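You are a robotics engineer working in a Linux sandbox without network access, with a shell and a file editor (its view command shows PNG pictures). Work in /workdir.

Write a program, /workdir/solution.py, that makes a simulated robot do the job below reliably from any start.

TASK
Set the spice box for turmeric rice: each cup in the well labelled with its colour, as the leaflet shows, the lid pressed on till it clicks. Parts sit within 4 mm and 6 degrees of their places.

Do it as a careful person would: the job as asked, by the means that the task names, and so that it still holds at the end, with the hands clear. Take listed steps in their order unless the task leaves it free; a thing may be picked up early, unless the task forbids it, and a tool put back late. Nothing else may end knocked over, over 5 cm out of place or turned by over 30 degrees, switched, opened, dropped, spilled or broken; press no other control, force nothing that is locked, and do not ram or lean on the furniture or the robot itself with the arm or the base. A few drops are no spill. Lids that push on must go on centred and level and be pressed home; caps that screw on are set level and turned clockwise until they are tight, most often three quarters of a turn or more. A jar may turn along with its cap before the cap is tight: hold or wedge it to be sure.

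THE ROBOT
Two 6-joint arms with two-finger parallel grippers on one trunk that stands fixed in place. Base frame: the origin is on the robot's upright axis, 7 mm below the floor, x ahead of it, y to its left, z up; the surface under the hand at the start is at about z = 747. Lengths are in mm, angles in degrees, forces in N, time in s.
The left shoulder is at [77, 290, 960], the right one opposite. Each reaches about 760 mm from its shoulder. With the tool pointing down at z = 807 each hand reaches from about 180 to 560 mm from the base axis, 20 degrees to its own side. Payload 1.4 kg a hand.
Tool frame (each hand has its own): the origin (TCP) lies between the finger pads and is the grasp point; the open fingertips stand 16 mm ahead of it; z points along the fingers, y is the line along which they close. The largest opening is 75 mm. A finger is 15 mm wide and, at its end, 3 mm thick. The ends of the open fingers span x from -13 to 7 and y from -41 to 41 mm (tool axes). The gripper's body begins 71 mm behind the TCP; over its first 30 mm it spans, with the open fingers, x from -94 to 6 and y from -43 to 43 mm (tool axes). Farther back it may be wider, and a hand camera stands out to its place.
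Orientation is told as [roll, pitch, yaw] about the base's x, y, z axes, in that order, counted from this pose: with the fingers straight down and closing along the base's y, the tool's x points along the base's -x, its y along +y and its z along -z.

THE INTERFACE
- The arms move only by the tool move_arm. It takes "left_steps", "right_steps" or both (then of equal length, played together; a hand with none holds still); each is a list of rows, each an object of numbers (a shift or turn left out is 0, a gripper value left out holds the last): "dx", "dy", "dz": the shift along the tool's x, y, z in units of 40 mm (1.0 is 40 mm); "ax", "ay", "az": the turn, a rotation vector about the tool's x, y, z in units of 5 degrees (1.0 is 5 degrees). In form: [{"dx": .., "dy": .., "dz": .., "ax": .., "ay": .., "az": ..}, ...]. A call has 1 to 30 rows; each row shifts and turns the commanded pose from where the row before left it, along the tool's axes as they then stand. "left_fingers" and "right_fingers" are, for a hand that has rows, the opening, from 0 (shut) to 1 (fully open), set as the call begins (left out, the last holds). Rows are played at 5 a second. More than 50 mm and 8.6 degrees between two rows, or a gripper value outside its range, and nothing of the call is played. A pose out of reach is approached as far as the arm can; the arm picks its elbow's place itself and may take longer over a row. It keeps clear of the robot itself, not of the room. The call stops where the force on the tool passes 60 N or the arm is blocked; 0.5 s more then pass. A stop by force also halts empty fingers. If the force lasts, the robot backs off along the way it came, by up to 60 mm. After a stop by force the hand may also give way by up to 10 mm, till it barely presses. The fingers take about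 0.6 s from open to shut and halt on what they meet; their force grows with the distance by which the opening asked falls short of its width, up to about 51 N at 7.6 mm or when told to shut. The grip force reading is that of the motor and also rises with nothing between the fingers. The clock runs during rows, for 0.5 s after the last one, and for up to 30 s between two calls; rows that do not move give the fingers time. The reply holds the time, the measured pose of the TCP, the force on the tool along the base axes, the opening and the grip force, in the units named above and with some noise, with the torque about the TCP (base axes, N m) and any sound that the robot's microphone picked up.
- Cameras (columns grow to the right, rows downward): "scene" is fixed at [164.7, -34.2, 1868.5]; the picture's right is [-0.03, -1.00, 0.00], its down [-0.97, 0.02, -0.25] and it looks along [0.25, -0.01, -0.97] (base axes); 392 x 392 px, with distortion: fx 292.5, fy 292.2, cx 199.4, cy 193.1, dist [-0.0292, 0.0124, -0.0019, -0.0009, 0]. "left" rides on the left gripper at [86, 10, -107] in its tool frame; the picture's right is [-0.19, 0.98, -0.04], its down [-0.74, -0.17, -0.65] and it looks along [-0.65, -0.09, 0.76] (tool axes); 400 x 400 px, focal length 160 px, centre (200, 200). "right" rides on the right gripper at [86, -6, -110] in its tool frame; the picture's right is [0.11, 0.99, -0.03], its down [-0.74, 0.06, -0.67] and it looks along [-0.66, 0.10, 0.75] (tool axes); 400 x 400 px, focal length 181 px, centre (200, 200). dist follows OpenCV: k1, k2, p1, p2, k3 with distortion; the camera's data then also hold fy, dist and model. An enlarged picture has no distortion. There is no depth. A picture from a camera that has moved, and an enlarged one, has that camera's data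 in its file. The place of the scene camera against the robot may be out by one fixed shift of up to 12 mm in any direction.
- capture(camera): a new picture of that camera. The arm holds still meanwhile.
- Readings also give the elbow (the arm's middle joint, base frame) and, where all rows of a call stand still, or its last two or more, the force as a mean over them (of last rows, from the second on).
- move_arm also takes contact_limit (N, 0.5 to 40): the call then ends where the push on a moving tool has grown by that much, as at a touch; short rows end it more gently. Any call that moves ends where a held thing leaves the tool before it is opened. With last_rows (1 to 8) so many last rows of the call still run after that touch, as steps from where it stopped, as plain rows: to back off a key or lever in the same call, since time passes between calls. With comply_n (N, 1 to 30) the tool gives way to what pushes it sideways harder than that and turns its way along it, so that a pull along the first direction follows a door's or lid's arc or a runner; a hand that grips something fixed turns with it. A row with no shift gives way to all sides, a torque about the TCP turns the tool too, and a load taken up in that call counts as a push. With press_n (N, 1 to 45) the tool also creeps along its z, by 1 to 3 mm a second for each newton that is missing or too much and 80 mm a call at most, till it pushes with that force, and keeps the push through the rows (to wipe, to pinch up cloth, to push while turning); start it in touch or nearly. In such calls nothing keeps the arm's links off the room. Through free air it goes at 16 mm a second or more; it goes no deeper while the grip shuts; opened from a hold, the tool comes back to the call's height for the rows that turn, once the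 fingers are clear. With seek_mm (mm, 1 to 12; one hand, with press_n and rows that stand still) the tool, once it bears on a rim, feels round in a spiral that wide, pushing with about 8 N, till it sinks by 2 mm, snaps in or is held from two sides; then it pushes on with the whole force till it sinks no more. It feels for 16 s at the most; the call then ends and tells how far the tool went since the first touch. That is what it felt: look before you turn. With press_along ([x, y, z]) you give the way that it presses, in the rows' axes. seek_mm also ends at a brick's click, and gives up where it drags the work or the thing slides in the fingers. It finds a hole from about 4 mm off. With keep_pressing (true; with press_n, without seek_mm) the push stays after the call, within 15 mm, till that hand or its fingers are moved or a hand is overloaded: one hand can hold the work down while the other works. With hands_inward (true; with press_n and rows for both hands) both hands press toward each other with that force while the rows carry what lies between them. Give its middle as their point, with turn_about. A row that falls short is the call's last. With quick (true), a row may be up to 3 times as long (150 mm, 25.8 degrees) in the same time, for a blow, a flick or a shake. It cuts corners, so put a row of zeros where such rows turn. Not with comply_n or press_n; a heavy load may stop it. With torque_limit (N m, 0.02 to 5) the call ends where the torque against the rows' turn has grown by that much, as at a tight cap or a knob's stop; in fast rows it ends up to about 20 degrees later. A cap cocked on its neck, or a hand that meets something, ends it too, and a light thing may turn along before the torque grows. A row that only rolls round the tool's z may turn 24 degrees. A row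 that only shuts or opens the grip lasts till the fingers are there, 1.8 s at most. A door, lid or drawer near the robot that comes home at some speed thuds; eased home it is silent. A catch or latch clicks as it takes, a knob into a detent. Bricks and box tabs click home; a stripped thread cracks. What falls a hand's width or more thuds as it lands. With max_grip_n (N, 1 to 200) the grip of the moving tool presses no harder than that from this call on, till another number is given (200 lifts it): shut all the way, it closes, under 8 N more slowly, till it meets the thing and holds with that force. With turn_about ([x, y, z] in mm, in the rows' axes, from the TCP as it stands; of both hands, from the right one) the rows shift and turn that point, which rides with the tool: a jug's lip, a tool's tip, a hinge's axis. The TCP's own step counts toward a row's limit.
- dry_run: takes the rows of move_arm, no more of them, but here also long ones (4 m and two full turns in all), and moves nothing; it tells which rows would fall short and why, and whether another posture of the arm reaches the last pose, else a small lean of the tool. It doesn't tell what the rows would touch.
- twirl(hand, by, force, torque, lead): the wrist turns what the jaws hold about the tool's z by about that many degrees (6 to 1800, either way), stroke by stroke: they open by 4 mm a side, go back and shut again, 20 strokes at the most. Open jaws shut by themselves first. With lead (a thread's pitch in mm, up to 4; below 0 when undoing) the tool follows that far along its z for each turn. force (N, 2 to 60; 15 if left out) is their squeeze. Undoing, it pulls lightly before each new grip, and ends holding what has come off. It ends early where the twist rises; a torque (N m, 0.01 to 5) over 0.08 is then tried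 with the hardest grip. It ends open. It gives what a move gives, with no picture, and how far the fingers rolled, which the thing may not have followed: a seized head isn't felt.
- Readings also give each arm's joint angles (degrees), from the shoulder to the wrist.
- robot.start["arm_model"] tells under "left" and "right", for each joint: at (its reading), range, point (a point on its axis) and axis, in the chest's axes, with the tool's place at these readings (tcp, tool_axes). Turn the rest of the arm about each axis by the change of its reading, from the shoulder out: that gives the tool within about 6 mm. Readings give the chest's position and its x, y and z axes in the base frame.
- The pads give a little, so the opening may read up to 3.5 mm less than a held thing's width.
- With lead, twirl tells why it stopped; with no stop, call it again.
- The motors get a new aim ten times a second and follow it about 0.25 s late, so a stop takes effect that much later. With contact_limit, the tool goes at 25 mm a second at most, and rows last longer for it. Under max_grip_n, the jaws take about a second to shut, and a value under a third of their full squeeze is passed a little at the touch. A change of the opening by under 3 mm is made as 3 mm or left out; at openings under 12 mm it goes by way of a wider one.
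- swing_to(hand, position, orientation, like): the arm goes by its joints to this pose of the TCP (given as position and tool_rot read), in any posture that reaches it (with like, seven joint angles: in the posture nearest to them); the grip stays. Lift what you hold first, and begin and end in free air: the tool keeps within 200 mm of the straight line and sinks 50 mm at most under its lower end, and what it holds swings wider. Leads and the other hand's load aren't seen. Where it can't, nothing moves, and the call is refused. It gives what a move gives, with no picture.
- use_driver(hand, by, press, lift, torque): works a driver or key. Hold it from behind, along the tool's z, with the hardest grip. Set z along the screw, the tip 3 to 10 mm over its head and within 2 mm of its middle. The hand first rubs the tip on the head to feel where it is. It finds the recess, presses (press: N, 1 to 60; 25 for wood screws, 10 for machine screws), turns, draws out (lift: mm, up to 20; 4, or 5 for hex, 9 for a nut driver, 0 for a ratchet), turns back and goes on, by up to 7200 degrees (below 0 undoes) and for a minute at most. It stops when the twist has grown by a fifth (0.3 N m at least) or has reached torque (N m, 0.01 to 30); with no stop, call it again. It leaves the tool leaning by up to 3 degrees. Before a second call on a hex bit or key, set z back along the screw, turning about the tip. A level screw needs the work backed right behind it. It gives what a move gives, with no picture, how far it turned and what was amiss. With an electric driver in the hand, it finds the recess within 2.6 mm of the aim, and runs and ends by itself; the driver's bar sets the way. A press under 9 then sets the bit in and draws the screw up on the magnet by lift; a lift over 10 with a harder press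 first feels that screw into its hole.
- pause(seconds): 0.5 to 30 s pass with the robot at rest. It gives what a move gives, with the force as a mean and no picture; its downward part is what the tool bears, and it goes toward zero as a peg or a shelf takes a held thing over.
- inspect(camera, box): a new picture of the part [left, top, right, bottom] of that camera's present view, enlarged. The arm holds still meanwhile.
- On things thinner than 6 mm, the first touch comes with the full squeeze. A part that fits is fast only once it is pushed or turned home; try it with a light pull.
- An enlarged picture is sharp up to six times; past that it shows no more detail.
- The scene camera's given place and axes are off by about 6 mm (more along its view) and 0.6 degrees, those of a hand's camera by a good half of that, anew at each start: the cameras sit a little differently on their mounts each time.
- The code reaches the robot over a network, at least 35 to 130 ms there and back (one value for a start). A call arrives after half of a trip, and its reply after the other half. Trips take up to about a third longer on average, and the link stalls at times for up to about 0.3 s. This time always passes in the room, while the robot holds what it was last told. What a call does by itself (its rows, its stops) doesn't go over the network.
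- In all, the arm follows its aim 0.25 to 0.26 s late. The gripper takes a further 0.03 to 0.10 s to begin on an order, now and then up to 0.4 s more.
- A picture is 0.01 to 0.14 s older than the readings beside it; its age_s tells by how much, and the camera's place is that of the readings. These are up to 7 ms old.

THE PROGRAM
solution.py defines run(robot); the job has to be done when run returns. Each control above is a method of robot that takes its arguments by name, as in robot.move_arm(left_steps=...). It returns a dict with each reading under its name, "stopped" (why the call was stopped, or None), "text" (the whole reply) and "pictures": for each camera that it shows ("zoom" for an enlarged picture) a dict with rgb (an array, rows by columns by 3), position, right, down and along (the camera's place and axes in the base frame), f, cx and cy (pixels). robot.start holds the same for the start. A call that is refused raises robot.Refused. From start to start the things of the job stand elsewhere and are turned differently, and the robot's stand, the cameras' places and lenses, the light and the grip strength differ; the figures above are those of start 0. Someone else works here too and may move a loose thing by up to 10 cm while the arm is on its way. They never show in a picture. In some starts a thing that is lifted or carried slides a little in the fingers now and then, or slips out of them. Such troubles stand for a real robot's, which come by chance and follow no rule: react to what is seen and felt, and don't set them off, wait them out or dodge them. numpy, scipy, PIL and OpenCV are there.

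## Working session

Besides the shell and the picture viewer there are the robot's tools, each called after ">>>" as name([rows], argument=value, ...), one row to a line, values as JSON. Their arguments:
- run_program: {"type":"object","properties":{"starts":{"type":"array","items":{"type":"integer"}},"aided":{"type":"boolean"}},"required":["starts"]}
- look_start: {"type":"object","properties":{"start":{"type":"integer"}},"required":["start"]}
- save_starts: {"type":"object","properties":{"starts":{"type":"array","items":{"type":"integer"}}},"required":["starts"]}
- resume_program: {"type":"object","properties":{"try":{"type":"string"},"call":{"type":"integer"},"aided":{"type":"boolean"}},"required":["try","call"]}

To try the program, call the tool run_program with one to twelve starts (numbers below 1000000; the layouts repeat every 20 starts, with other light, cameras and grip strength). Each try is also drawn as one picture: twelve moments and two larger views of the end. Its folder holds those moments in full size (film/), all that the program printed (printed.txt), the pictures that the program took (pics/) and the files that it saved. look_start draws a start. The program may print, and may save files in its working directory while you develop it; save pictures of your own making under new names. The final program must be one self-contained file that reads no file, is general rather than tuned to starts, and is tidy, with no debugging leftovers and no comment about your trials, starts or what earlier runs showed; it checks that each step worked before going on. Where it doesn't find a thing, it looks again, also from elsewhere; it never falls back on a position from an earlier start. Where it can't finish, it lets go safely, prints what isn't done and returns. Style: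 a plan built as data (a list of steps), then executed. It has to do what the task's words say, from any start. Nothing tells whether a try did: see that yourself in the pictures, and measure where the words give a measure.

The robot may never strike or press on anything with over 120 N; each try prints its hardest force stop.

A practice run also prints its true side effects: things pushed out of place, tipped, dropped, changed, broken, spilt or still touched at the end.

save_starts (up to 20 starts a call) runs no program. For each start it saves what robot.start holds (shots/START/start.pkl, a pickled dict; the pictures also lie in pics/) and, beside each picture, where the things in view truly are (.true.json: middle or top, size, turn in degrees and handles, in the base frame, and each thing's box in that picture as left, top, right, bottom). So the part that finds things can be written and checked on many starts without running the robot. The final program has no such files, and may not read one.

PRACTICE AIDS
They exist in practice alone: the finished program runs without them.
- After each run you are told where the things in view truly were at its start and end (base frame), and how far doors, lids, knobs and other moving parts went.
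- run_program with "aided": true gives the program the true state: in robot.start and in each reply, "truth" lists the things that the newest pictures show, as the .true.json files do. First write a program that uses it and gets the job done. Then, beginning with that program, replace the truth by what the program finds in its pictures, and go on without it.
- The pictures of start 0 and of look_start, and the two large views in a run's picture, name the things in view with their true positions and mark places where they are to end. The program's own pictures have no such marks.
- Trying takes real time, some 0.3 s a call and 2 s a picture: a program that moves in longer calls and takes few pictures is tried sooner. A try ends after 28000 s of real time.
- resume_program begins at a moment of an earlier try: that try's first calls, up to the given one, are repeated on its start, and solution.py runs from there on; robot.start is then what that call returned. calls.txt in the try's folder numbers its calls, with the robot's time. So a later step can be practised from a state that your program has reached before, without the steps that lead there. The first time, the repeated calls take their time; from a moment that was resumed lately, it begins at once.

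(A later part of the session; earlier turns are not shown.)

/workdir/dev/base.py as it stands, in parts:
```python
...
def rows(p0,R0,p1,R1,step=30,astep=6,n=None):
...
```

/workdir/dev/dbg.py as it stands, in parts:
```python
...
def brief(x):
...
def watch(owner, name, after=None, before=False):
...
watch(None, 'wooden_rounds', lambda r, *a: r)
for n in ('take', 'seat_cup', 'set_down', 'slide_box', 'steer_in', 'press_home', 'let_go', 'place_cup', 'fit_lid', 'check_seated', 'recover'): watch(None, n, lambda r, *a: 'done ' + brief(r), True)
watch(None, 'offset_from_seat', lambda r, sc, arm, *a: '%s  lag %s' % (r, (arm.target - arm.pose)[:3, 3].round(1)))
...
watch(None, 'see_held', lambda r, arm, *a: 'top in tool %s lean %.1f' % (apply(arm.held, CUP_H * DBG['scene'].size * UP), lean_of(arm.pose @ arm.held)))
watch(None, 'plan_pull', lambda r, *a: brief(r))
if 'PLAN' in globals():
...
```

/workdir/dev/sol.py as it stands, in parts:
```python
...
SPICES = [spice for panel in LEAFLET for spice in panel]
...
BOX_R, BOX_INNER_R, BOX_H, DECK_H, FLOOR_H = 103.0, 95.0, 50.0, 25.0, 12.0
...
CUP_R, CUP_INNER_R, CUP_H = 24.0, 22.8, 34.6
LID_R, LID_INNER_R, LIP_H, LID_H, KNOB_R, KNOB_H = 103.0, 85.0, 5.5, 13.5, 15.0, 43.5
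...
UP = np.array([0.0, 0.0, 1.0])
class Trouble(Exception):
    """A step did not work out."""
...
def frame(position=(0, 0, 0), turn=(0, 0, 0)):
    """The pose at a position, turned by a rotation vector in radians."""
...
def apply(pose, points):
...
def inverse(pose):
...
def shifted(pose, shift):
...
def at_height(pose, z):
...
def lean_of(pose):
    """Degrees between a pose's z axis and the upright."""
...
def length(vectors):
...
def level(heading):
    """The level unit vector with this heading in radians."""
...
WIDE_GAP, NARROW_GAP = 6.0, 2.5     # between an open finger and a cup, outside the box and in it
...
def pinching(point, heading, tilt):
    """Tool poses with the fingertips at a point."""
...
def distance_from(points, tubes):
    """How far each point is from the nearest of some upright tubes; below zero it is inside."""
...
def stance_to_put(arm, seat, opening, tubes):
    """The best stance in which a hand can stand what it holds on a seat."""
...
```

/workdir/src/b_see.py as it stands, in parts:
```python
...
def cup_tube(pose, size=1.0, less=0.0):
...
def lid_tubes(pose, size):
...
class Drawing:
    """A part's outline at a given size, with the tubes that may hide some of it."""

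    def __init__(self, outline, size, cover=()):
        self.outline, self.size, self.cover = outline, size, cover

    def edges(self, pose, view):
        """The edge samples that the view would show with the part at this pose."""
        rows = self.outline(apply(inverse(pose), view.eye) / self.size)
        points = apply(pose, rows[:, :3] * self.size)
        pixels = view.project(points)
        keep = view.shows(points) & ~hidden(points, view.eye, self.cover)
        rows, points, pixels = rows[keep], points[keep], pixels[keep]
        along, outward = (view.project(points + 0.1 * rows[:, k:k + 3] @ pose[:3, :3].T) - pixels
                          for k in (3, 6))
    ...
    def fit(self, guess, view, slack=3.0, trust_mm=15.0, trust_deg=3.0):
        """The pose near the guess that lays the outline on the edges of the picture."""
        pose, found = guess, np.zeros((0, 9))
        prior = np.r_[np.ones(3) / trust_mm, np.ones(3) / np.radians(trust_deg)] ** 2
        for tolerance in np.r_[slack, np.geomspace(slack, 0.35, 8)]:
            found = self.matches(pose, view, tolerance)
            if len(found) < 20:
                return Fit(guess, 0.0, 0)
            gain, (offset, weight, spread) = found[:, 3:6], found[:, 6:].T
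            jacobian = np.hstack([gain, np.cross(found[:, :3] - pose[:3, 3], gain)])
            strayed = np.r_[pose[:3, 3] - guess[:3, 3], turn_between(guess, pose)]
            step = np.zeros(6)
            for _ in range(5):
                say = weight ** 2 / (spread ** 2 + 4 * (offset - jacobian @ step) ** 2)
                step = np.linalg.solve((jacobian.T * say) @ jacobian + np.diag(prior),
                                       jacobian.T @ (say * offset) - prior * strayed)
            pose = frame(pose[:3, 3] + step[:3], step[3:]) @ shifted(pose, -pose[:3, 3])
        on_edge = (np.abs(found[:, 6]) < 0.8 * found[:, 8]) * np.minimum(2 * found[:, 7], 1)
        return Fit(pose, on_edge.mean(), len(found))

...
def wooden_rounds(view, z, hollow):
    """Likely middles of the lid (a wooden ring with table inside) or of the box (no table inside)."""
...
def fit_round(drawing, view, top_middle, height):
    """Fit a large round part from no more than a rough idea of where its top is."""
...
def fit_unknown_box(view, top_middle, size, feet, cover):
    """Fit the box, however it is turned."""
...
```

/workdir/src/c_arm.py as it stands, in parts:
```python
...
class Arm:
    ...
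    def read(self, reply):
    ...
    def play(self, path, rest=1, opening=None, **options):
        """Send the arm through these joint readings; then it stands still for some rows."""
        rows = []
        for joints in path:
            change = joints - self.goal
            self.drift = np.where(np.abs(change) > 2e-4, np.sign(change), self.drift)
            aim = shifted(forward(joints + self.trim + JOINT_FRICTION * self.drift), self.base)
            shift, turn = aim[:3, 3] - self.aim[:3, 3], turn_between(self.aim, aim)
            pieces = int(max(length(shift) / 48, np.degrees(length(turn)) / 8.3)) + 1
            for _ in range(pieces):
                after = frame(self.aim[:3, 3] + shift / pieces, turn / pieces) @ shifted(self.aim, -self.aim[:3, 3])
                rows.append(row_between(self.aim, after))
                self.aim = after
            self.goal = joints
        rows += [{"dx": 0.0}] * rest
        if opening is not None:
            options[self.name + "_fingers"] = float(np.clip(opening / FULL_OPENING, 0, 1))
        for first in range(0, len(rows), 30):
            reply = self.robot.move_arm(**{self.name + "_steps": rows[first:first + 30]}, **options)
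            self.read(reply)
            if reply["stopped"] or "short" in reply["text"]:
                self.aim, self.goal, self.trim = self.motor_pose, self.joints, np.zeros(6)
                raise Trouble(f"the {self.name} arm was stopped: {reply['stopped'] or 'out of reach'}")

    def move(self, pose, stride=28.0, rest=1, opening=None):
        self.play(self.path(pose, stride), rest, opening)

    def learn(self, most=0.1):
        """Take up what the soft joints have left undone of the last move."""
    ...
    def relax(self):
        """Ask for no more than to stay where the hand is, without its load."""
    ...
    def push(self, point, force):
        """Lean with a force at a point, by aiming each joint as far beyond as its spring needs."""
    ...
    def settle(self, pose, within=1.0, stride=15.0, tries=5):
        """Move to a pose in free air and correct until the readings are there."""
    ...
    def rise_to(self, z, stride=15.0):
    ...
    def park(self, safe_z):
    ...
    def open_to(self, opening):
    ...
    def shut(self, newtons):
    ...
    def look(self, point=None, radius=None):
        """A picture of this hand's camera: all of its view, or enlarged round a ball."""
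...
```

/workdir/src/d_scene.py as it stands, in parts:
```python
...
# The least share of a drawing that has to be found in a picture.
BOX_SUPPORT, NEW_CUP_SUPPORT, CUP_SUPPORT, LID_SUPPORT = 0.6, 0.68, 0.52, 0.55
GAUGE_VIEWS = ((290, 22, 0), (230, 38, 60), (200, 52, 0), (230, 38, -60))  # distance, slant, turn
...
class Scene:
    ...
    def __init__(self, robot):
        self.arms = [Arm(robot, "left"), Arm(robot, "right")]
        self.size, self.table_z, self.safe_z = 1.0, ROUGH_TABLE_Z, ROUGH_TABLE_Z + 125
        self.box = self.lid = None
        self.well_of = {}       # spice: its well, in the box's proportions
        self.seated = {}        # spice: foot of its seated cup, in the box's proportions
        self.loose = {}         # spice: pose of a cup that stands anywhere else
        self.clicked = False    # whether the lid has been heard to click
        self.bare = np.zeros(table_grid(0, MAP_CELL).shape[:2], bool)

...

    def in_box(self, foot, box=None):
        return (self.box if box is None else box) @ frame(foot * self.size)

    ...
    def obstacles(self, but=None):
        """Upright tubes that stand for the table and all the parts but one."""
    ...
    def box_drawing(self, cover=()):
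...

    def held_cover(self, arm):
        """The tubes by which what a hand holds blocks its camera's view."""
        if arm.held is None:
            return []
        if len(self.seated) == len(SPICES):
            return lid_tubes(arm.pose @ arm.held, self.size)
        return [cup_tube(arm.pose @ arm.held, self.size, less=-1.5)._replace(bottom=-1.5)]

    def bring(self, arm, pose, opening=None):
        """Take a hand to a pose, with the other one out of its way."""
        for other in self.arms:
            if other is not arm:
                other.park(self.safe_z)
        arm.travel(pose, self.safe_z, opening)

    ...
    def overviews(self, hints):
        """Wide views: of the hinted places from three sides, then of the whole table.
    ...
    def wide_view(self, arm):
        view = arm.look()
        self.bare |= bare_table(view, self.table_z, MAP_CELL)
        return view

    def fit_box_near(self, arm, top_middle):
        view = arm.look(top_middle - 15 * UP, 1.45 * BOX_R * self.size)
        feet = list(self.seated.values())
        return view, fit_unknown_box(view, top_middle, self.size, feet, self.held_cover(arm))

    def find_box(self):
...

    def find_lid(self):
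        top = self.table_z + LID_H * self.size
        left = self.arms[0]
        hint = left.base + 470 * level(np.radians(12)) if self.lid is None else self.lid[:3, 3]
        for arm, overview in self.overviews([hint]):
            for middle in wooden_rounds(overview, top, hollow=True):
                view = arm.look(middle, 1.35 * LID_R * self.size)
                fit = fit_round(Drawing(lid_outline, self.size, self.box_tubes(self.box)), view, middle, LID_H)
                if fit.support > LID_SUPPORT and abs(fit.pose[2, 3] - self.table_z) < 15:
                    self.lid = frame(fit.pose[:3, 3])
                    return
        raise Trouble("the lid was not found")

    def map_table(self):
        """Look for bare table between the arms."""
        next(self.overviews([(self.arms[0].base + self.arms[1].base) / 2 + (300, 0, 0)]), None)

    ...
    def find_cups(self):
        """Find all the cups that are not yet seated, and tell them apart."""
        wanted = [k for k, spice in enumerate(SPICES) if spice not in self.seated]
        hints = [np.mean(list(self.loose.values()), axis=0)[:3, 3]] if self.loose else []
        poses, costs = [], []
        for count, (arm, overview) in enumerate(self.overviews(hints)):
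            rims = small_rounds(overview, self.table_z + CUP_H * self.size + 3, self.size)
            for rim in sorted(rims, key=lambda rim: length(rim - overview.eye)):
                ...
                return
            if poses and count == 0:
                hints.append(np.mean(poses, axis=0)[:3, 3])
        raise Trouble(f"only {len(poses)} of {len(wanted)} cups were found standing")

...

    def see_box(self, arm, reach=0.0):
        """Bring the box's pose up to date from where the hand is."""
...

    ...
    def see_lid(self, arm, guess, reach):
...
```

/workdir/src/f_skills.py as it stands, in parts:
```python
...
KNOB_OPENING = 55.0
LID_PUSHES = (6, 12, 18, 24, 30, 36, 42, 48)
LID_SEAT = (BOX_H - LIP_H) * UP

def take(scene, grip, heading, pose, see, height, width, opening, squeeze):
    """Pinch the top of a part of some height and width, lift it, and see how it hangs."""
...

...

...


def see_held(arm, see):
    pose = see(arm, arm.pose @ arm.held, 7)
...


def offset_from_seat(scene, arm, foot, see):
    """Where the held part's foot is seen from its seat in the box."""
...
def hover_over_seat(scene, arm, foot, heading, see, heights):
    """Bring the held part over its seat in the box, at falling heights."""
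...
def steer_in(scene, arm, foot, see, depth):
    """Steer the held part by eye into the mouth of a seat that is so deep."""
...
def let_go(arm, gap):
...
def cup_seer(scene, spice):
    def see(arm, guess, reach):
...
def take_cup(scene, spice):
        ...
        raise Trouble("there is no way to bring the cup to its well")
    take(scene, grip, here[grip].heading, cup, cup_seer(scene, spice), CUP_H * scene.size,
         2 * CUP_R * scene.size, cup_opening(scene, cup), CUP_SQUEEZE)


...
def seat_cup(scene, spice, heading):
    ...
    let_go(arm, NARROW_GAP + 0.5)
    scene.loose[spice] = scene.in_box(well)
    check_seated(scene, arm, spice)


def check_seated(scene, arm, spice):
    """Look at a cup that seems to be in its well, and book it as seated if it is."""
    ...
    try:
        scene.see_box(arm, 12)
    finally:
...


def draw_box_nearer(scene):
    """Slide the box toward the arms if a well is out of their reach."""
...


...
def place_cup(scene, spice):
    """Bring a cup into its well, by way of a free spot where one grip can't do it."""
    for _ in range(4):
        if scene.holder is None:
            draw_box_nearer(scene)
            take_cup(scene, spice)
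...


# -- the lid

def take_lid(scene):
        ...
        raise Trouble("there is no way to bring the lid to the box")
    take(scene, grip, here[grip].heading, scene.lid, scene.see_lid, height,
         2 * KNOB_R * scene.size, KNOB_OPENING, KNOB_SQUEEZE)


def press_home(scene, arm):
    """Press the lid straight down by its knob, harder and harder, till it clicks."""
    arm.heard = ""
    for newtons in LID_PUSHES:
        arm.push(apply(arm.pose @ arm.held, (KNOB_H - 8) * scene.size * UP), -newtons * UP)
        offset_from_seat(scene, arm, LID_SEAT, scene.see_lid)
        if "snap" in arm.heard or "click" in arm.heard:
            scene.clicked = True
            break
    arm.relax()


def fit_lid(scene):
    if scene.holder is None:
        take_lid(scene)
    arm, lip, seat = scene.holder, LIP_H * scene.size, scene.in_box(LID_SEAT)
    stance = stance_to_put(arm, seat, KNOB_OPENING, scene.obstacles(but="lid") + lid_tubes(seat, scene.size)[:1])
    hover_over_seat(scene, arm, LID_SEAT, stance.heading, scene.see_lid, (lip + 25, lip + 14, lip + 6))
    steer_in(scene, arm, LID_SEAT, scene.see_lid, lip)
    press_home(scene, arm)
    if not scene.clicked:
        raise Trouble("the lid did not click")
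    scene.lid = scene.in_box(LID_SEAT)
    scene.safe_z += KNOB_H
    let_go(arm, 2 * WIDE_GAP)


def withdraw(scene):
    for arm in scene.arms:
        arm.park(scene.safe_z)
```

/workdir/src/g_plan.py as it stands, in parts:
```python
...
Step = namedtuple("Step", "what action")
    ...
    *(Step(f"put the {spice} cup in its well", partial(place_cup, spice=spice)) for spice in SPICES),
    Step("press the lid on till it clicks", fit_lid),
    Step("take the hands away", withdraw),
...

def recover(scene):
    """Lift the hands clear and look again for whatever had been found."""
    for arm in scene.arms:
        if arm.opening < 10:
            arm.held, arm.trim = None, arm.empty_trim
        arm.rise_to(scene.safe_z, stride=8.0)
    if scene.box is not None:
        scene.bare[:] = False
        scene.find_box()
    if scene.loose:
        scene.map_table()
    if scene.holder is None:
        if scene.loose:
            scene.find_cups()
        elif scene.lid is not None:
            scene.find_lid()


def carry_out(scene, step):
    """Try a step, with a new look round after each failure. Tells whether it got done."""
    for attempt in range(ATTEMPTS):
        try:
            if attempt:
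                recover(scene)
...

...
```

```bash
cd /workdir && cat > dev/ed.py <<'E'
def edit(path, *pairs):
    s=open('/workdir/'+path).read()
    for old,new in zip(pairs[::2],pairs[1::2]):
        if isinstance(old,tuple):
            a=s.index(old[0]); b=s.index(old[1],a+1) if old[1] else len(s)
            s=s[:a]+new+s[b:]
        else:
            assert s.count(old)==1,(s.count(old),old)
            s=s.replace(old,new)
    open('/workdir/'+path,'w').write(s)
E
cd dev && python3 - <<'E'
from ed import edit
edit('src/b_see.py',
'''    """A part's outline at a given size, with the tubes that may hide some of it."""

    def __init__(self, outline, size, cover=()):
        self.outline, self.size, self.cover = outline, size, cover
''','''    """A part's outline at a given size, with the tubes that may hide some of it."""

    def __init__(self, outline, size, cover=()):
        self.outline, self.size, self.cover = outline, size, cover
        self.lenience = 0.8 if outline is cup_outline else 1.3
''',
"(np.abs(found[:, 6]) < 0.8 * found[:, 8])","(np.abs(found[:, 6]) < self.lenience * found[:, 8])")
edit('src/c_arm.py',
'''            reply = self.robot.move_arm(**{self.name + "_steps": rows[first:first + 30]}, **options)
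            self.read(reply)
            if reply["stopped"] or "short" in reply["text"]:
                self.aim, self.goal, self.trim = self.motor_pose, self.joints, np.zeros(6)
                raise Trouble(f"the {self.name} arm was stopped: {reply['stopped'] or 'out of reach'}")
''','''            try:
                reply = self.robot.move_arm(**{self.name + "_steps": rows[first:first + 30]}, **options)
                self.read(reply)
                halt = reply["stopped"] or ("short" in reply["text"] and "out of reach")
            except self.robot.Refused as refusal:
                halt = refusal
            if halt:
                self.aim, self.goal, self.trim = self.motor_pose, self.joints, np.zeros(6)
                raise Trouble(f"the {self.name} arm was stopped: {halt}")
''')
edit('src/d_scene.py',
"BOX_SUPPORT, NEW_CUP_SUPPORT, CUP_SUPPORT, LID_SUPPORT = 0.6, 0.68, 0.52, 0.55","BOX_SUPPORT, NEW_CUP_SUPPORT, CUP_SUPPORT, LID_SUPPORT = 0.63, 0.68, 0.52, 0.6",
'''        self.clicked = False ''','''        self.in_hand = None     # the spice whose cup was last taken, or "lid"
        self.clicked = False ''',
'''        if len(self.seated) == len(SPICES):
            return lid_tubes''','''        if self.in_hand == "lid":
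            return lid_tubes''',
("    def find_lid(self):","    def map_table"),'''    def find_lid(self):
        left = self.arms[0]
        hint = left.base + 470 * level(np.radians(12)) if self.lid is None else self.lid[:3, 3]
        levels = (LID_H, LID_H + BOX_H) if self.in_hand == "lid" else (LID_H,)
        for arm, overview in self.overviews([hint]):
            for top in self.table_z + self.size * np.array(levels):
                for middle in wooden_rounds(overview, top, hollow=True) + wooden_rounds(overview, top, hollow=False):
                    view = arm.look(middle, 1.35 * LID_R * self.size)
                    fit = fit_round(Drawing(lid_outline, self.size), view, middle, LID_H)
                    if fit.support > LID_SUPPORT and -15 < fit.pose[2, 3] - self.table_z < levels[-1] + 2:
                        self.lid = fit.pose
                        return
        raise Trouble("the lid was not found")

''',
'''            if poses and count == 0:
                hints.append(np.mean(poses, axis=0)[:3, 3])
''','''            tubes = [cup_tube(pose, self.size) for pose in poses]
            missed = [pose for pose in self.loose.values() if distance_from(pose[:3, 3], tubes) > 0]
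            if count == 0 and (missed or poses):
                hints.append(np.mean(missed or poses, axis=0)[:3, 3])
''',
'''        view = arm.look()
        drawing = self.box_drawing(self.held_cover(arm))''','''        view = arm.look(apply(self.box, DECK_H * UP), 1.05 * BOX_R * self.size + reach)
        drawing = self.box_drawing(self.held_cover(arm) + list(cover))''',
"    def see_box(self, arm, reach=0.0):","    def see_box(self, arm, reach=0.0, cover=()):",
"    def map_table(self):",'''    def look_down_on_box(self):
        """Bring the nearer hand over the box, and tell which it is."""
        for arm, _ in self.overviews([self.box[:3, 3]]):
            return arm
        raise Trouble("no hand gets a view of the box")

    def map_table(self):''')
edit('src/f_skills.py',
("def take(scene","def see_held"),'''def take(scene, name, grip, heading, pose, see, height, width, opening, squeeze):
    """Pinch the top of a part of some height and width, lift it, and see how it hangs."""
    arm = grip.arm

    def above(mm):
        return pinching(apply(pose, (height - grip.bite) * UP) + mm * UP, heading, grip.tilt)

    scene.bring(arm, above(55), opening)
    pose = see(arm, pose, 16)
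    for mm in (grip.bite + 8, 0):
        for _ in range(3):
            arm.settle(above(mm), 1.2, stride=8.0, tries=2)
            pose = see(arm, pose, 5)
            miss = length((arm.pose - above(mm))[:3, 3])
            if not 2.2 < miss < 10:
                break
        if miss > 5:
            raise Trouble("the fingers did not get round the part")
    arm.shut(squeeze)
    if abs(arm.opening - width) > 4:
        arm.open_to(opening)
        raise Trouble("the fingers did not close on the part")
    scene.in_hand, arm.held = name, inverse(arm.pose) @ pose
    see_held(arm, see)
    arm.settle(shifted(arm.target, 45 * UP), 2.5, stride=10.0, tries=3)
    see_held(arm, see)


''',
"    take(scene, grip, here[grip].heading, cup,","    take(scene, spice, grip, here[grip].heading, cup,",
"    take(scene, grip, here[grip].heading, scene.lid,",'    take(scene, "lid", grip, here[grip].heading, scene.lid,',
("    check_seated(scene, arm, spice)\n","def draw_box_nearer"),'''    if not is_seated(scene, arm, spice):
        raise Trouble("the cup does not sit right in its well")


def is_seated(scene, arm, spice):
    """Look at a cup that seems to be in its well, and book it as seated or as loose."""
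    well = scene.seated[spice] = scene.well_of[spice]
    scene.loose[spice] = scene.in_box(well)
    try:
        scene.see_box(arm, 12)
    finally:
        del scene.seated[spice]
    cup = scene.loose[spice] = cup_seer(scene, spice)(arm, scene.in_box(well), 4)
    foot = apply(inverse(scene.box) @ cup, CUP_H * scene.size * UP) / scene.size - CUP_H * UP
    if length(foot - well) < 3.5 and lean_of(inverse(scene.box) @ cup) < 5:
        scene.seated[spice] = foot
        del scene.loose[spice]
    return spice in scene.seated


''',
'''    scene.loose[spice] = scene.in_box(well)
    if not is_seated''','''    if not is_seated''',
'''    for _ in range(4):
        if scene.holder is None:
            draw_box_nearer''','''    if scene.holder is None and length((scene.loose[spice] - scene.in_box(scene.well_of[spice]))[:3, 3]) < 8:
        if is_seated(scene, scene.look_down_on_box(), spice):
            return
    for _ in range(4):
        if scene.holder is None:
            draw_box_nearer''',
'''# -- the lid
''','''def check_cups(scene):
    """See that no cup has been unseated by the work on the others, and put right any that has."""
    if not scene.loose:
        arm = scene.look_down_on_box()
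        for spice in SPICES:
            is_seated(scene, arm, spice)
    for spice in sorted(scene.loose, key=lambda spice: spice != scene.in_hand):
        place_cup(scene, spice)


# -- the lid
''',
("def press_home",None),'''def press_home(scene, arm):
    """Press the lid straight down by its knob, harder and harder, to one step beyond its click."""
    arm.heard = ""
    try:
        for newtons in LID_PUSHES:
            clicked = "snap" in arm.heard or "click" in arm.heard
            arm.push(apply(arm.pose @ arm.held, (KNOB_H - 8) * scene.size * UP), -newtons * UP)
            if clicked or length(offset_from_seat(scene, arm, LID_SEAT, scene.see_lid)[:2]) > 3:
                break
    finally:
        scene.clicked = "snap" in arm.heard or "click" in arm.heard
        arm.relax()


def lid_is_home(scene):
    arm = scene.look_down_on_box()
    scene.lid = scene.see_lid(arm, scene.lid, 12)
    scene.see_box(arm, 12, lid_tubes(scene.lid, scene.size))
    lid = inverse(scene.in_box(LID_SEAT)) @ scene.lid
    return length(lid[:2, 3]) < 3 and abs(lid[2, 3]) < 6 and lean_of(lid) < 4


def fit_lid(scene):
    if not scene.clicked:
        if scene.holder is None:
            take_lid(scene)
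        arm, lip, seat = scene.holder, LIP_H * scene.size, scene.in_box(LID_SEAT)
        tubes = scene.obstacles(but="lid") + lid_tubes(seat, scene.size)[:1]
        stance = stance_to_put(arm, seat, KNOB_OPENING, tubes)
        hover_over_seat(scene, arm, LID_SEAT, stance.heading, scene.see_lid, (lip + 25, lip + 14, lip + 6))
        steer_in(scene, arm, LID_SEAT, scene.see_lid, lip)
        press_home(scene, arm)
        if not scene.clicked:
            raise Trouble("the lid did not click")
    if scene.holder is not None:
        scene.lid = scene.in_box(LID_SEAT)
        scene.safe_z = scene.lid[2, 3] + KNOB_H * scene.size + 45
        let_go(scene.holder, 2 * WIDE_GAP)
    if not lid_is_home(scene):
        scene.clicked = False
        raise Trouble("the lid does not sit right")


def withdraw(scene):
    for arm in scene.arms:
        arm.park(scene.safe_z)


''')
edit('src/g_plan.py',
'''    Step("press the lid''','''    Step("check all the cups", check_cups),
    Step("press the lid''',
("def recover","def carry_out"),'''def recover(scene):
    """Lift the hands clear and look again for whatever had been found."""
    arm = scene.holder
    if arm is not None:
        arm.play([], rest=5)
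        if arm.opening < 15:
            scene.lose(arm)
        elif scene.clicked:
            return
    for arm in scene.arms:
        arm.rise_to(scene.safe_z, stride=8.0)
    scene.bare[:] = False
    if scene.holder is None and scene.lid is not None:
        scene.find_lid()
    if scene.box is not None:
        scene.find_box()
    if scene.loose:
        scene.map_table()
        if scene.holder is None:
            scene.find_cups()


''')
edit('src/d_scene.py',
"    def in_box(self, foot, box=None):",'''    def lose(self, arm):
        """Take note that what a hand held has fallen, most likely straight down."""
        below = frame(at_height(arm.pose @ arm.held, self.table_z)[:3, 3])
        if self.in_hand == "lid":
            self.lid = below
        else:
            self.loose[self.in_hand] = below
        arm.held, arm.trim = None, arm.empty_trim

    def in_box(self, foot, box=None):''',
"fit_unknown_box(view, top_middle, self.size, feet, self.held_cover(arm))","fit_unknown_box(view, top_middle, self.size, feet, self.cover_of_box(arm))",
("    def held_cover","    def bring"),'''    def cover_of_box(self, arm):
        """The tubes by which the lid, or a cup in the hand, may block that hand's view of the box."""
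        if arm.held is None:
            return lid_tubes(self.lid, self.size) if self.in_hand == "lid" else []
        if self.in_hand == "lid":
            return lid_tubes(arm.pose @ arm.held, self.size)
        return [cup_tube(arm.pose @ arm.held, self.size, less=-1.5)._replace(bottom=-1.5)]

''',
"self.box_drawing(self.held_cover(arm) + list(cover))","self.box_drawing(self.cover_of_box(arm))",
"    def see_box(self, arm, reach=0.0, cover=()):","    def see_box(self, arm, reach=0.0):")
edit('src/f_skills.py',"scene.see_box(arm, 12, lid_tubes(scene.lid, scene.size))","scene.see_box(arm, 12)")
edit('dev/dbg.py',"'check_seated', 'recover'","'lid_is_home', 'check_cups', 'recover'",
"watch(None, 'plan_pull'","""watch(None, 'is_seated', lambda r, sc, arm, sp: (sp, r, (sc.seated[sp] - sc.well_of[sp]) if r else brief(inverse(sc.in_box(sc.well_of[sp])) @ sc.loose[sp])))
watch(None, 'lid_is_home', lambda r, sc: brief(inverse(sc.in_box(LID_SEAT)) @ sc.lid))
watch(None, 'label_tints', lambda r, *a: None if r is None else np.round(r, 2).tolist())
watch(None, 'plan_pull'""")
edit('dev/sumry.py',"m=re.search(r'\\((\\w)\\w+, (\\d+)","m=re.search(r'\\((\\w)\\w+, (\\d+)")
E
cd .. && ./build.sh dev/dbg.py
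```

```text
(no output)
```

>>> run_program(starts=[4,7,8,10,11,12,13,17], aided=true)

```text
start 4: the program ran to its end; ended at 756 s after 691 calls; force stops 0; side effects: none; picture: runs/014_start4/film.png
truly, at the start (base frame, mm): spice box middle [416.0, 198.0, 768.0], turned 143.0 degrees; turmeric cup middle [552.0, -116.0, 764.0], turned -22.0 degrees; mustard seed cup middle [474.0, -2.0, 764.0], turned 53.0 degrees; urad dal cup middle [640.0, -185.0, 764.0], turned -136.0 degrees; chilli powder cup middle [614.0, 17.0, 764.0], turned 8.0 degrees; curry leaf cup middle [488.0, -168.0, 764.0], turned -125.0 degrees; peanut cup middle [491.0, -93.0, 764.0], turned -89.0 degrees; cumin cup middle [553.0, -183.0, 764.0], turned -5.0 degrees; spice box lid middle [382.0, 533.0, 765.0], turned -54.0 degrees; napkin middle [631.0, -369.0, 766.0], its own corners [[628.0, -351.0, 744.0], [644.0, -469.0, 752.0], [683.0, -476.0, 744.0], [678.0, -238.0, 744.0]], 30% lying open; spice box leaflet middle [770.0, 252.0, 876.0], turned -80.0 degrees
truly, at the end (base frame, mm): spice box middle [416.0, 198.0, 768.0], turned 143.0 degrees; turmeric cup middle [417.0, 198.0, 772.0], turned 10.0 degrees; mustard seed cup middle [378.0, 147.0, 772.0], turned 67.0 degrees; urad dal cup middle [442.0, 139.0, 772.0], turned -119.0 degrees; chilli powder cup middle [479.0, 190.0, 772.0], turned -4.0 degrees; curry leaf cup middle [454.0, 248.0, 772.0], turned 6.0 degrees; peanut cup middle [391.0, 255.0, 772.0], turned -114.0 degrees; cumin cup middle [354.0, 205.0, 772.0], turned 61.0 degrees; spice box lid middle [416.0, 198.0, 808.0], turned -108.0 degrees; napkin middle [631.0, -369.0, 766.0], its own corners [[628.0, -351.0, 744.0],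 [644.0, -469.0, 752.0], [683.0, -476.0, 744.0], [678.0, -238.0, 744.0]], 30% lying open
put the turmeric cup in its well: the cup is not where it was
put the chilli powder cup in its well: the box is not where it was
The spice box is set and its lid has clicked.

start 7: the program ran to its end; ended at 844 s after 796 calls; force stops 0; side effects: none; picture: runs/014_start7/film.png
truly, at the start (base frame, mm): spice box middle [498.0, 128.0, 764.0], turned -9.0 degrees; turmeric cup middle [405.0, -242.0, 761.0], turned 101.0 degrees; mustard seed cup middle [568.0, -289.0, 761.0], turned -87.0 degrees; urad dal cup middle [432.0, -112.0, 761.0], turned 78.0 degrees; chilli powder cup middle [572.0, -135.0, 761.0], turned -57.0 degrees; curry leaf cup middle [412.0, -174.0, 761.0], turned 120.0 degrees; peanut cup middle [469.0, -258.0, 761.0], turned -133.0 degrees; cumin cup middle [520.0, -177.0, 761.0], turned 169.0 degrees; spice box lid middle [674.0, 389.0, 761.0], turned -90.0 degrees; spice cup tray middle [507.0, -183.0, 746.0], turned -100.0 degrees; napkin middle [497.0, -500.0, 763.0], its own corners [[499.0, -481.0, 740.0], [479.0, -598.0, 748.0], [515.0, -617.0, 740.0], [582.0, -389.0, 740.0]], 30% lying open
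truly, at the end (base frame, mm): spice box middle [542.0, 64.0, 764.0], turned -9.0 degrees; turmeric cup middle [543.0, 64.0, 768.0], turned 168.0 degrees; mustard seed cup middle [552.0, 125.0, 768.0], turned -68.0 degrees; urad dal cup middle [495.0, 102.0, 768.0], turned 97.0 degrees; chilli powder cup middle [485.0, 42.0, 768.0], turned -56.0 degrees; curry leaf cup middle [532.0, 4.0, 768.0], turned 93.0 degrees; peanut cup middle [591.0, 25.0, 768.0], turned -55.0 degrees; cumin cup middle [601.0, 86.0, 768.0], turned -108.0 degrees; spice box lid middle [542.0, 64.0, 803.0], turned -125.0 degrees; napkin middle [497.0, -500.0, 763.0], its own corners [[499.0, -481.0, 740.0], [479.0, -598.0, 748.0], [515.0, -617.0, 740.0], [582.0, -389.0, 740.0]], 30% lying open; spice cup tray middle [507.0, -183.0, 746.0], turned -100.0 degrees
put the turmeric cup in its well: the box is not where it was
put the cumin cup in its well: the cup is not where it was
put the cumin cup in its well: the cup is not where it was
The spice box is set and its lid has clicked.

start 8: the program ran to its end; ended at 1400 s after 1383 calls; force stops 0; side effects: the hand isn't clear of spice peanut; picture: runs/014_start8/film.png
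truly, at the start (base frame, mm): spice box middle [625.0, 33.0, 766.0], turned -119.0 degrees; turmeric cup middle [467.0, -231.0, 763.0], turned -133.0 degrees; mustard seed cup middle [419.0, -293.0, 763.0], turned 154.0 degrees; urad dal cup middle [661.0, -235.0, 763.0], turned -2.0 degrees; chilli powder cup middle [571.0, -347.0, 763.0], turned 2.0 degrees; curry leaf cup middle [502.0, -335.0, 763.0], turned 152.0 degrees; peanut cup middle [516.0, -166.0, 763.0], turned -30.0 degrees; cumin cup middle [551.0, -243.0, 763.0], turned -45.0 degrees; spice box lid middle [598.0, 344.0, 763.0], turned 39.0 degrees; napkin middle [456.0, -531.0, 763.0], its own corners [[462.0, -513.0, 741.0], [421.0, -625.0, 749.0], [453.0, -650.0, 741.0], [559.0, -437.0, 741.0]], 30% lying open; spice cup tray middle [550.0, -260.0, 747.0], turned -117.0 degrees
truly, at the end (base frame, mm): spice box middle [581.0, 51.0, 766.0], turned -122.0 degrees; turmeric cup middle [583.0, 50.0, 770.0], turned -77.0 degrees; mustard seed cup middle [638.0, 16.0, 770.0], turned -115.0 degrees; urad dal cup middle [640.0, 81.0, 770.0], turned 76.0 degrees; chilli powder cup middle [582.0, 116.0, 770.0], turned 32.0 degrees; curry leaf cup middle [526.0, 85.0, 770.0], turned -140.0 degrees; peanut cup middle [342.0, -40.0, 758.0], turned -2.0 degrees; cumin cup middle [579.0, -14.0, 770.0], turned 0.0 degrees; spice box lid middle [598.0, 344.0, 763.0], turned 39.0 degrees; spice cup tray middle [550.0, -260.0, 747.0], turned -117.0 degrees
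put the mustard seed cup in its well: the box is not where it was
put the chilli powder cup in its well: the fingers did not get round the part
put the chilli powder cup in its well: the box is not where it was
put the chilli powder cup in its well: the box is not where it was
put the cumin cup in its well: the cup did not go down into its well
put the cumin cup in its well: the cup did not go down into its well
put the peanut cup in its well: the box is not where it was
put the peanut cup in its well: the box is not where it was
put the peanut cup in its well: the box is not where it was
put the peanut cup in its well: the box is not where it was
put the peanut cup in its well: the right arm was stopped: stopped in row 2 (right hand): the held thing left the tool; the commanded pose is now the measured one
Not done: put the peanut cup in its well; check all the cups; press the lid on till it clicks; take the hands away

start 10: the program ran to its end; ended at 874 s after 1070 calls; force stops 0; side effects: none; picture: runs/014_start10/film.png
truly, at the start (base frame, mm): spice box middle [542.0, -22.0, 755.0], turned -91.0 degrees; turmeric cup middle [415.0, -224.0, 751.0], turned 125.0 degrees; mustard seed cup middle [544.0, -326.0, 751.0], turned 34.0 degrees; urad dal cup middle [438.0, -163.0, 751.0], turned 153.0 degrees; chilli powder cup middle [389.0, -310.0, 751.0], turned 160.0 degrees; curry leaf cup middle [453.0, -340.0, 751.0], turned 152.0 degrees; peanut cup middle [494.0, -267.0, 751.0], turned -180.0 degrees; cumin cup middle [569.0, -175.0, 751.0], turned -154.0 degrees; spice box lid middle [576.0, 233.0, 752.0], turned -31.0 degrees; spice cup tray middle [483.0, -259.0, 736.0], turned -100.0 degrees; napkin middle [391.0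, -568.0, 753.0], its own corners [[396.0, -550.0, 731.0], [360.0, -664.0, 738.0], [393.0, -687.0, 731.0], [489.0, -469.0, 731.0]], 30% lying open
truly, at the end (base frame, mm): spice box middle [542.0, -22.0, 755.0], turned -91.0 degrees; turmeric cup middle [542.0, -21.0, 759.0], turned 134.0 degrees; mustard seed cup middle [606.0, -23.0, 759.0], turned 70.0 degrees; urad dal cup middle [575.0, 33.0, 759.0], turned -178.0 degrees; chilli powder cup middle [512.0, 33.0, 759.0], turned -147.0 degrees; curry leaf cup middle [480.0, -21.0, 759.0], turned 157.0 degrees; peanut cup middle [510.0, -76.0, 759.0], turned -148.0 degrees; cumin cup middle [573.0, -77.0, 759.0], turned 163.0 degrees; spice box lid middle [542.0, -22.0, 796.0], turned -60.0 degrees; napkin middle [391.0, -568.0, 753.0], its own corners [[396.0, -550.0, 731.0], [360.0, -664.0, 738.0], [393.0, -687.0, 731.0], [489.0, -469.0, 731.0]], 30% lying open; spice cup tray middle [483.0, -259.0, 736.0], turned -100.0 degrees
put the urad dal cup in its well: the cup did not go down into its well
press the lid on till it clicks: the part did not go into its seat
press the lid on till it clicks: the part did not go into its seat
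press the lid on till it clicks: the part did not go into its seat
press the lid on till it clicks: the part did not go into its seat
The spice box is set and its lid has clicked.

start 11: the program ran to its end; ended at 847 s after 731 calls; force stops 0; side effects: spice chilli is still touched; picture: runs/014_start11/film.png
truly, at the start (base frame, mm): spice box middle [445.0, 179.0, 775.0], turned 151.0 degrees; turmeric cup middle [566.0, -96.0, 771.0], turned 157.0 degrees; mustard seed cup middle [486.0, -13.0, 771.0], turned 69.0 degrees; urad dal cup middle [620.0, -32.0, 771.0], turned 70.0 degrees; chilli powder cup middle [581.0, -199.0, 771.0], turned 1.0 degrees; curry leaf cup middle [662.0, -158.0, 771.0], turned 3.0 degrees; peanut cup middle [483.0, -209.0, 771.0], turned 117.0 degrees; cumin cup middle [495.0, -134.0, 771.0], turned 140.0 degrees; spice box lid middle [414.0, 534.0, 771.0], turned 96.0 degrees; napkin middle [606.0, -373.0, 773.0], its own corners [[603.0, -354.0, 750.0], [619.0, -472.0, 758.0], [659.0, -479.0, 750.0], [653.0, -242.0, 750.0]], 30% lying open
truly, at the end (base frame, mm): spice box middle [445.0, 179.0, 775.0], turned 151.0 degrees; turmeric cup middle [446.0, 179.0, 779.0], turned -151.0 degrees; mustard seed cup middle [413.0, 233.0, 779.0], turned 80.0 degrees; urad dal cup middle [478.0, 126.0, 779.0], turned 79.0 degrees; chilli powder cup middle [509.0, 180.0, 797.0], turned 78.0 degrees; curry leaf cup middle [477.0, 234.0, 779.0], turned 143.0 degrees; peanut cup middle [483.0, -209.0, 771.0], turned 117.0 degrees; cumin cup middle [495.0, -134.0, 771.0], turned 140.0 degrees; spice box lid middle [414.0, 534.0, 771.0], turned 96.0 degrees; spice box leaflet middle [764.0, 231.0,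 882.0], turned -75.0 degrees; spice cup tray middle [571.0, -104.0, 756.0], turned -83.0 degrees; napkin middle [606.0, -373.0, 773.0], its own corners [[603.0, -354.0, 750.0], [619.0, -472.0, 758.0], [659.0, -479.0, 750.0], [653.0, -242.0, 750.0]], 30% lying open
put the urad dal cup in its well: the fingers did not get round the part
put the mustard seed cup in its well: the right arm was stopped: stopped in row 6 (right hand): the held thing left the tool; the commanded pose is now the measured one
put the mustard seed cup in its well: the cup did not go down into its well
put the curry leaf cup in its well: the right arm was stopped: stopped in row 6 (right hand): the held thing left the tool; the commanded pose is now the measured one
put the chilli powder cup in its well: the box is not where it was
put the chilli powder cup in its well: the box is not where it was
put the chilli powder cup in its well: the box is not where it was
put the chilli powder cup in its well: the box is not where it was
put the chilli powder cup in its well: the box is not where it was
Not done: put the chilli powder cup in its well; put the cumin cup in its well; put the peanut cup in its well; check all the cups; press the lid on till it clicks; take the hands away

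start 12: the program ran to its end; ended at 279 s after 212 calls; force stops 0; side effects: none; picture: runs/014_start12/film.png
truly, at the start (base frame, mm): spice box middle [445.0, 211.0, 756.0], turned -164.0 degrees; turmeric cup middle [470.0, -134.0, 752.0], turned -171.0 degrees; mustard seed cup middle [604.0, -72.0, 752.0], turned -81.0 degrees; urad dal cup middle [566.0, 61.0, 752.0], turned -101.0 degrees; chilli powder cup middle [496.0, -34.0, 752.0], turned -11.0 degrees; curry leaf cup middle [530.0, -112.0, 752.0], turned 76.0 degrees; peanut cup middle [402.0, -8.0, 752.0], turned -79.0 degrees; cumin cup middle [434.0, -75.0, 752.0], turned -166.0 degrees; spice box lid middle [523.0, 515.0, 753.0], turned 178.0 degrees; napkin middle [488.0, -384.0, 754.0], its own corners [[489.0, -366.0, 732.0], [476.0, -484.0, 739.0], [512.0, -501.0, 732.0], [566.0, -269.0, 732.0]], 30% lying open
truly, at the end (base frame, mm): spice box middle [445.0, 211.0, 756.0], turned -164.0 degrees; turmeric cup middle [233.0, -123.0, 749.0], turned -126.0 degrees; mustard seed cup middle [604.0, -72.0, 752.0], turned -81.0 degrees; urad dal cup middle [566.0, 61.0, 752.0], turned -101.0 degrees; chilli powder cup middle [496.0, -34.0, 752.0], turned -11.0 degrees; curry leaf cup middle [530.0, -112.0, 752.0], turned 76.0 degrees; peanut cup middle [402.0, -8.0, 752.0], turned -79.0 degrees; cumin cup middle [434.0, -75.0, 752.0], turned -166.0 degrees; spice box lid middle [523.0, 515.0, 753.0], turned 178.0 degrees; spice cup tray middle [514.0, -50.0, 737.0], turned -68.0 degrees; napkin middle [488.0, -384.0, 754.0], its own corners [[489.0, -366.0, 732.0], [476.0, -484.0, 739.0], [512.0, -501.0, 732.0], [566.0, -269.0, 732.0]], 30% lying open
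put the turmeric cup in its well: the cup is not where it was
put the turmeric cup in its well: the left arm was stopped: out of reach
put the turmeric cup in its well: the left arm was stopped: out of reach
put the turmeric cup in its well: the left arm was stopped: out of reach
put the turmeric cup in its well: the left arm was stopped: out of reach
Not done: put the turmeric cup in its well; put the urad dal cup in its well; put the mustard seed cup in its well; put the curry leaf cup in its well; put the chilli powder cup in its well; put the cumin cup in its well; put the peanut cup in its well; check all the cups; press the lid on till it clicks; take the hands away

start 13: the program ran to its end; ended at 812 s after 720 calls; force stops 0; side effects: none; picture: runs/014_start13/film.png
truly, at the start (base frame, mm): spice box middle [580.0, 77.0, 758.0], turned -13.0 degrees; turmeric cup middle [523.0, -210.0, 755.0], turned 83.0 degrees; mustard seed cup middle [442.0, -106.0, 755.0], turned -29.0 degrees; urad dal cup middle [589.0, -158.0, 755.0], turned 24.0 degrees; chilli powder cup middle [440.0, -262.0, 755.0], turned -110.0 degrees; curry leaf cup middle [575.0, -272.0, 755.0], turned -150.0 degrees; peanut cup middle [496.0, -293.0, 755.0], turned 45.0 degrees; cumin cup middle [454.0, -201.0, 755.0], turned 135.0 degrees; spice box lid middle [498.0, 384.0, 755.0], turned -176.0 degrees; spice cup tray middle [513.0, -208.0, 740.0], turned -99.0 degrees; napkin middle [488.0, -486.0, 757.0], its own corners [[490.0, -467.0, 735.0], [469.0, -585.0, 742.0], [505.0, -604.0, 735.0], [573.0, -376.0, 735.0]], 30% lying open
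truly, at the end (base frame, mm): spice box middle [581.0, 77.0, 758.0], turned -13.0 degrees; turmeric cup middle [581.0, 77.0, 762.0], turned 150.0 degrees; mustard seed cup middle [595.0, 137.0, 762.0], turned 62.0 degrees; urad dal cup middle [537.0, 119.0, 762.0], turned 48.0 degrees; chilli powder cup middle [523.0, 59.0, 762.0], turned -117.0 degrees; curry leaf cup middle [567.0, 16.0, 762.0], turned -137.0 degrees; peanut cup middle [626.0, 34.0, 762.0], turned 126.0 degrees; cumin cup middle [641.0, 95.0, 762.0], turned -153.0 degrees; spice box lid middle [581.0, 77.0, 798.0], turned 139.0 degrees; napkin middle [488.0, -486.0, 757.0], its own corners [[490.0, -467.0, 735.0], [469.0, -585.0, 742.0], [505.0, -604.0, 735.0], [573.0, -376.0, 735.0]], 30% lying open; spice cup tray middle [513.0, -208.0, 740.0], turned -99.0 degrees
put the turmeric cup in its well: the left arm was stopped: stopped in row 6 (left hand): the held thing left the tool; the commanded pose is now the measured one
press the lid on till it clicks: the lid is not where it was
The spice box is set and its lid has clicked.

start 17: the program ran to its end; ended at 756 s after 764 calls; force stops 0; side effects: spice turmeric is still touched; picture: runs/014_start17/film.png
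truly, at the start (base frame, mm): spice box middle [443.0, 38.0, 776.0], turned 82.0 degrees; turmeric cup middle [678.0, -269.0, 772.0], turned 112.0 degrees; mustard seed cup middle [586.0, -339.0, 772.0], turned 81.0 degrees; urad dal cup middle [594.0, -221.0, 772.0], turned -113.0 degrees; chilli powder cup middle [632.0, -141.0, 772.0], turned -134.0 degrees; curry leaf cup middle [477.0, -173.0, 772.0], turned -43.0 degrees; peanut cup middle [519.0, -349.0, 772.0], turned 7.0 degrees; cumin cup middle [502.0, -237.0, 772.0], turned -90.0 degrees; spice box lid middle [406.0, 377.0, 773.0], turned -139.0 degrees; napkin middle [544.0, -534.0, 771.0], its own corners [[544.0, -515.0, 749.0], [540.0, -634.0, 757.0], [578.0, -647.0, 749.0], [612.0, -412.0, 749.0]], 30% lying open
truly, at the end (base frame, mm): spice box middle [443.0, 38.0, 776.0], turned 82.0 degrees; turmeric cup middle [443.0, 38.0, 793.0], turned 147.0 degrees; mustard seed cup middle [373.0, 48.0, 781.0], turned 70.0 degrees; urad dal cup middle [399.0, -18.0, 781.0], turned -70.0 degrees; chilli powder cup middle [468.0, -27.0, 781.0], turned -41.0 degrees; curry leaf cup middle [514.0, 28.0, 781.0], turned -18.0 degrees; peanut cup middle [487.0, 95.0, 781.0], turned 43.0 degrees; cumin cup middle [417.0, 104.0, 781.0], turned 2.0 degrees; spice box lid middle [406.0, 377.0, 773.0], turned -139.0 degrees; spice cup tray middle [574.0, -234.0, 755.0], turned -73.0 degrees; spice box leaflet middle [796.0, 57.0, 881.0], turned -85.0 degrees; napkin middle [544.0, -534.0, 771.0], its own corners [[544.0, -515.0, 749.0], [540.0, -634.0, 757.0], [578.0, -647.0, 749.0], [612.0, -412.0, 749.0]], 30% lying open
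put the mustard seed cup in its well: the fingers did not get round the part
put the cumin cup in its well: the cup is not where it was
check all the cups: the box is not where it was
check all the cups: the box is not where it was
check all the cups: the box is not where it was
check all the cups: the box is not where it was
check all the cups: the box is not where it was
Not done: check all the cups; press the lid on till it clicks; take the hands away
```

```bash
cd /workdir && sed -i "s/l\[:150\]/l.replace('   REPLY move_arm','')[:90]/" dev/sumry.py && python3 dev/sumry.py 014 | sed 's/the box is not where it was box//g; s/the cup is not where it was cup//g'
```

```text
014_start10 cal 204.0 204.0 0.83 lead 0.21 lead 0.51 R17/21 in4; R17/33 in6; !![155]seat_cup the cup did not go down into its well box sup 0.87/402 at [544.5 -29.3 732.9] lea in6; R17/33 in3; R17/12 in6; R17/12 down L17/18 in5; R17/30 in6; R17/12 in6; L23/30 !![627]steer_in the part did not go into its seat box sup 0.81/269 at [545.8 -30.7 732. ] lean 0. !![732]steer_in the part did not go into its seat box sup 0.83/277 at [545.4 -29.8 732.1] lean 0. !![838]steer_in the part did not go into its seat box sup 0.84/288 at [545.7 -29.9 732. ] lean 0. !![946]steer_in the part did not go into its seat box sup 0.76/284 at [545.3 -30.7 731.6] lean 0. in29; push24 [1070] END real 1812 s
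014_start11 cal 206.3 205.0 1.38 lead 0.31 lead 0.52 R17/15 down L17/12 in6; R17/30 !![137]take the fingers did not get round the part cup sup 0.85/187 at [623. -42.8 752.5] lean 0. lead 0.57 R17/33 down L17/18 in8; R17/21 {[266]  stopped in row 6 (right hand): the held thing left the tool; the commanded pose is } !![266]settle the right arm was stopped: stopped in row 6 (right hand): the held thing left the t lead 0.58 R17/21 in4; !![364]seat_cup the cup did not go down into its well box sup 0.79/243 at [447.1 170.6 745.7] lea down L17/12 in4; R17/30 {[468]  stopped in row 6 (right hand): the held thing left the tool; the commanded pose is } !![468]settle the right arm was stopped: stopped in row 6 (right hand): the held thing left the t lead 0.56 R17/30 down L17/18 in4; R17/12 down L17/12 !![651]see_box  sup 0.59/489 at [449.2 170.4 747.9] lean 0.2 !![672]see_box  sup 0.62/488 at [449.3 170.7 747.8] lean 0.2 !![694]see_box  sup 0.60/484 at [448.6 168.9 747.7] lean 0.2 !![711]see_box  sup 0.61/555 at [449.5 170.7 747.4] lean 0.3 !![731]see_box  sup 0.60/490 at [448.9 169.1 747.6] lean 0.1 [731] END real 1363 s
014_start12 cal 205.7 206.0 1.07 lead 0.35 lead 0.56 R17/12 down L17/12 !![79]see_cup  sup 0.22/185 at [290. -77.7 721.3] lean 3.0 lead 0.52 L17/12 {[121]  None ["left hand out of reach, approached as far as the arm can: row 4 (row 4: the } !![121]settle the left arm was stopped: out of reach cup sup 1.00/185 at [ 235. -119.3 734.8] lea lead 0.49 L17/12 {[166]  None ["left hand out of reach, approached as far as the arm can: row 3 (row 3: the } !![166]settle the left arm was stopped: out of reach cup sup 0.99/185 at [ 234.8 -119.5 734.6] le {[167]  None ["left hand out of reach, approached as far as the arm can: row 1 (row 1: the } !![167]recover the left arm was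 stopped: out of reach cup sup 0.99/185 at [ 234.8 -119.5 734.6] l lead 0.51 L17/12 {[212]  None ["left hand out of reach, approached as far as the arm can: row 4 (row 4: the } !![212]settle the left arm was stopped: out of reach cup sup 1.00/185 at [ 234.9 -119.5 735.1] le [212] END real 391 s
014_start13 cal 200.2 200.0 2.61 lead 0.29 lead 0.56 R17/12 down L17/24 {[91]  stopped in row 6 (left hand): the held thing left the tool; the commanded pose is no} !![91]settle the left arm was stopped: stopped in row 6 (left hand): the held thing left the too lead 0.55 L17/24 in4; R17/18 down L17/12 in5; L17/33 in4; R17/12 down L17/33 in9; R17/27 in5; R17/12 down L17/33 in3; R17/12 down L17/36 in11; L23/24 !![651]see_lid the lid is not where it was lid sup 0.19/297 at [487.1 399.3 725.1] lean 2.4 L23/24 in5; push24 [720] END real 1288 s
014_start17 cal 224.3 230.0 1.56 lead 0.20 lead 0.62 R17/33 in5; R17/18 in7; R17/15 !![200]take the fingers did not get round the part cup sup 0.93/171 at [ 578.5 -343.4 754.4] lean lead 0.63 R17/15 in4; R17/24 in5; R17/27 in4; R17/21 !![407]see_cup  sup 0.24/180 at [ 501.9 -238. 775.2] lean 6.4 lead 0.56 R17/21 in7; R17/27 in7; L17/12 !![624]see_box  sup 0.63/355 at [435.6 38.1 748.6] lean 0.6 in5; !![660]see_box  sup 0.62/349 at [434.1 36.1 748.2] lean 0.7 !![693]see_box  sup 0.62/369 at [434.5 36.2 749. ] lean 0.6 !![731]see_box  sup 0.62/365 at [434.9 37.2 748.8] lean 0.5 !![764]see_box  sup 0.63/370 at [435.1 37.7 749. ] lean 0.5 [764] END real 1328 s
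014_start4 cal 201.0 203.0 0.84 lead 0.31 lead 0.61 R17/12 !![56]see_cup  sup 0.16/186 at [ 552.7 -124.7 742. ] lean 4.3 lead 0.55 R17/33 in5; R17/27 down L17/15 in5; R17/21 in4; R17/12 down L17/15 in6; L17/36 !![388]see_box  sup 0.62/326 at [416.2 193.6 744.4] lean 0.3 in7; R17/12 down L17/12 in5; L17/27 in4; L23/12 in18; push24 [691] END real 1229 s
014_start7 cal 199.1 199.0 1.12 lead 0.45 lead 0.45 R17/12 down L17/12 !![93]see_box  sup 0.32/611 at [497.6 117.7 735.9] lean 3.1 down L17/18 in5; L17/21 in5; R17/12 down L17/15 in5; L17/27 in5; R17/21 in6; R17/12 !![441]see_cup  sup 0.35/186 at [ 523.2 -169.2 784.2] lean 5.8 down !![451]see_cup  sup 0.33/186 at [321.2 55.5 765.8] lean 1.4 down L17/27 in5; R17/12 down L17/30 in6; L17/30 in7; L23/36 in21; push24 [796] END real 1410 s
014_start8 cal 211.5 211.0 0.93 lead 0.23 lead 0.50 SLIDE R17/12 down SLIDE L17/33 in5; SLIDE R17/33 down SLIDE L13/39 in4; SLIDE R17/12 down SLIDE L17/39 !![753]see_box  sup 0.50/428 at [585.8 51.4 738.4] lean 1.8 in5; R17/12 down L17/15 in4; SLIDE R17/12 !![956]take the fingers did not get round the part cup sup 0.88/186 at [ 571.9 -347.9 740. ] lean lead 0.50 R17/12 down L17/36 !![1026]see_box  sup 0.57/390 at [583.2 53.5 738.3] lean 0.7 !![1037]see_box  sup 0.59/386 at [583.1 53.8 738.2] lean 1.0 in5; R17/12 down L17/33 in13; !![1177]seat_cup the cup did not go down into its well box sup 0.71/351 at [583. 50. 737.8] lean 0 in4; !![1213]seat_cup the cup did not go down into its well box sup 0.71/349 at [582.3 48.6 737.6] lean in7; R17/24 !![1296]see_box  sup 0.61/319 at [585.1 50.8 736.7] lean 0.4 !![1320]see_box  sup 0.63/312 at [584.7 50.6 736.8] lean 0.4 !![1343]see_box  sup 0.58/330 at [585.4 49.8 736.7] lean 0.3 !![1372]see_box  sup 0.62/315 at [585.5 49.9 736.6] lean 0.3 down {[1383]  stopped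 in row 2 (right hand): the held thing left the tool; the commanded pose is} !![1383]settle the right arm was stopped: stopped in row 2 (right hand): the held thing left the t [1383] END real 2337 s
```

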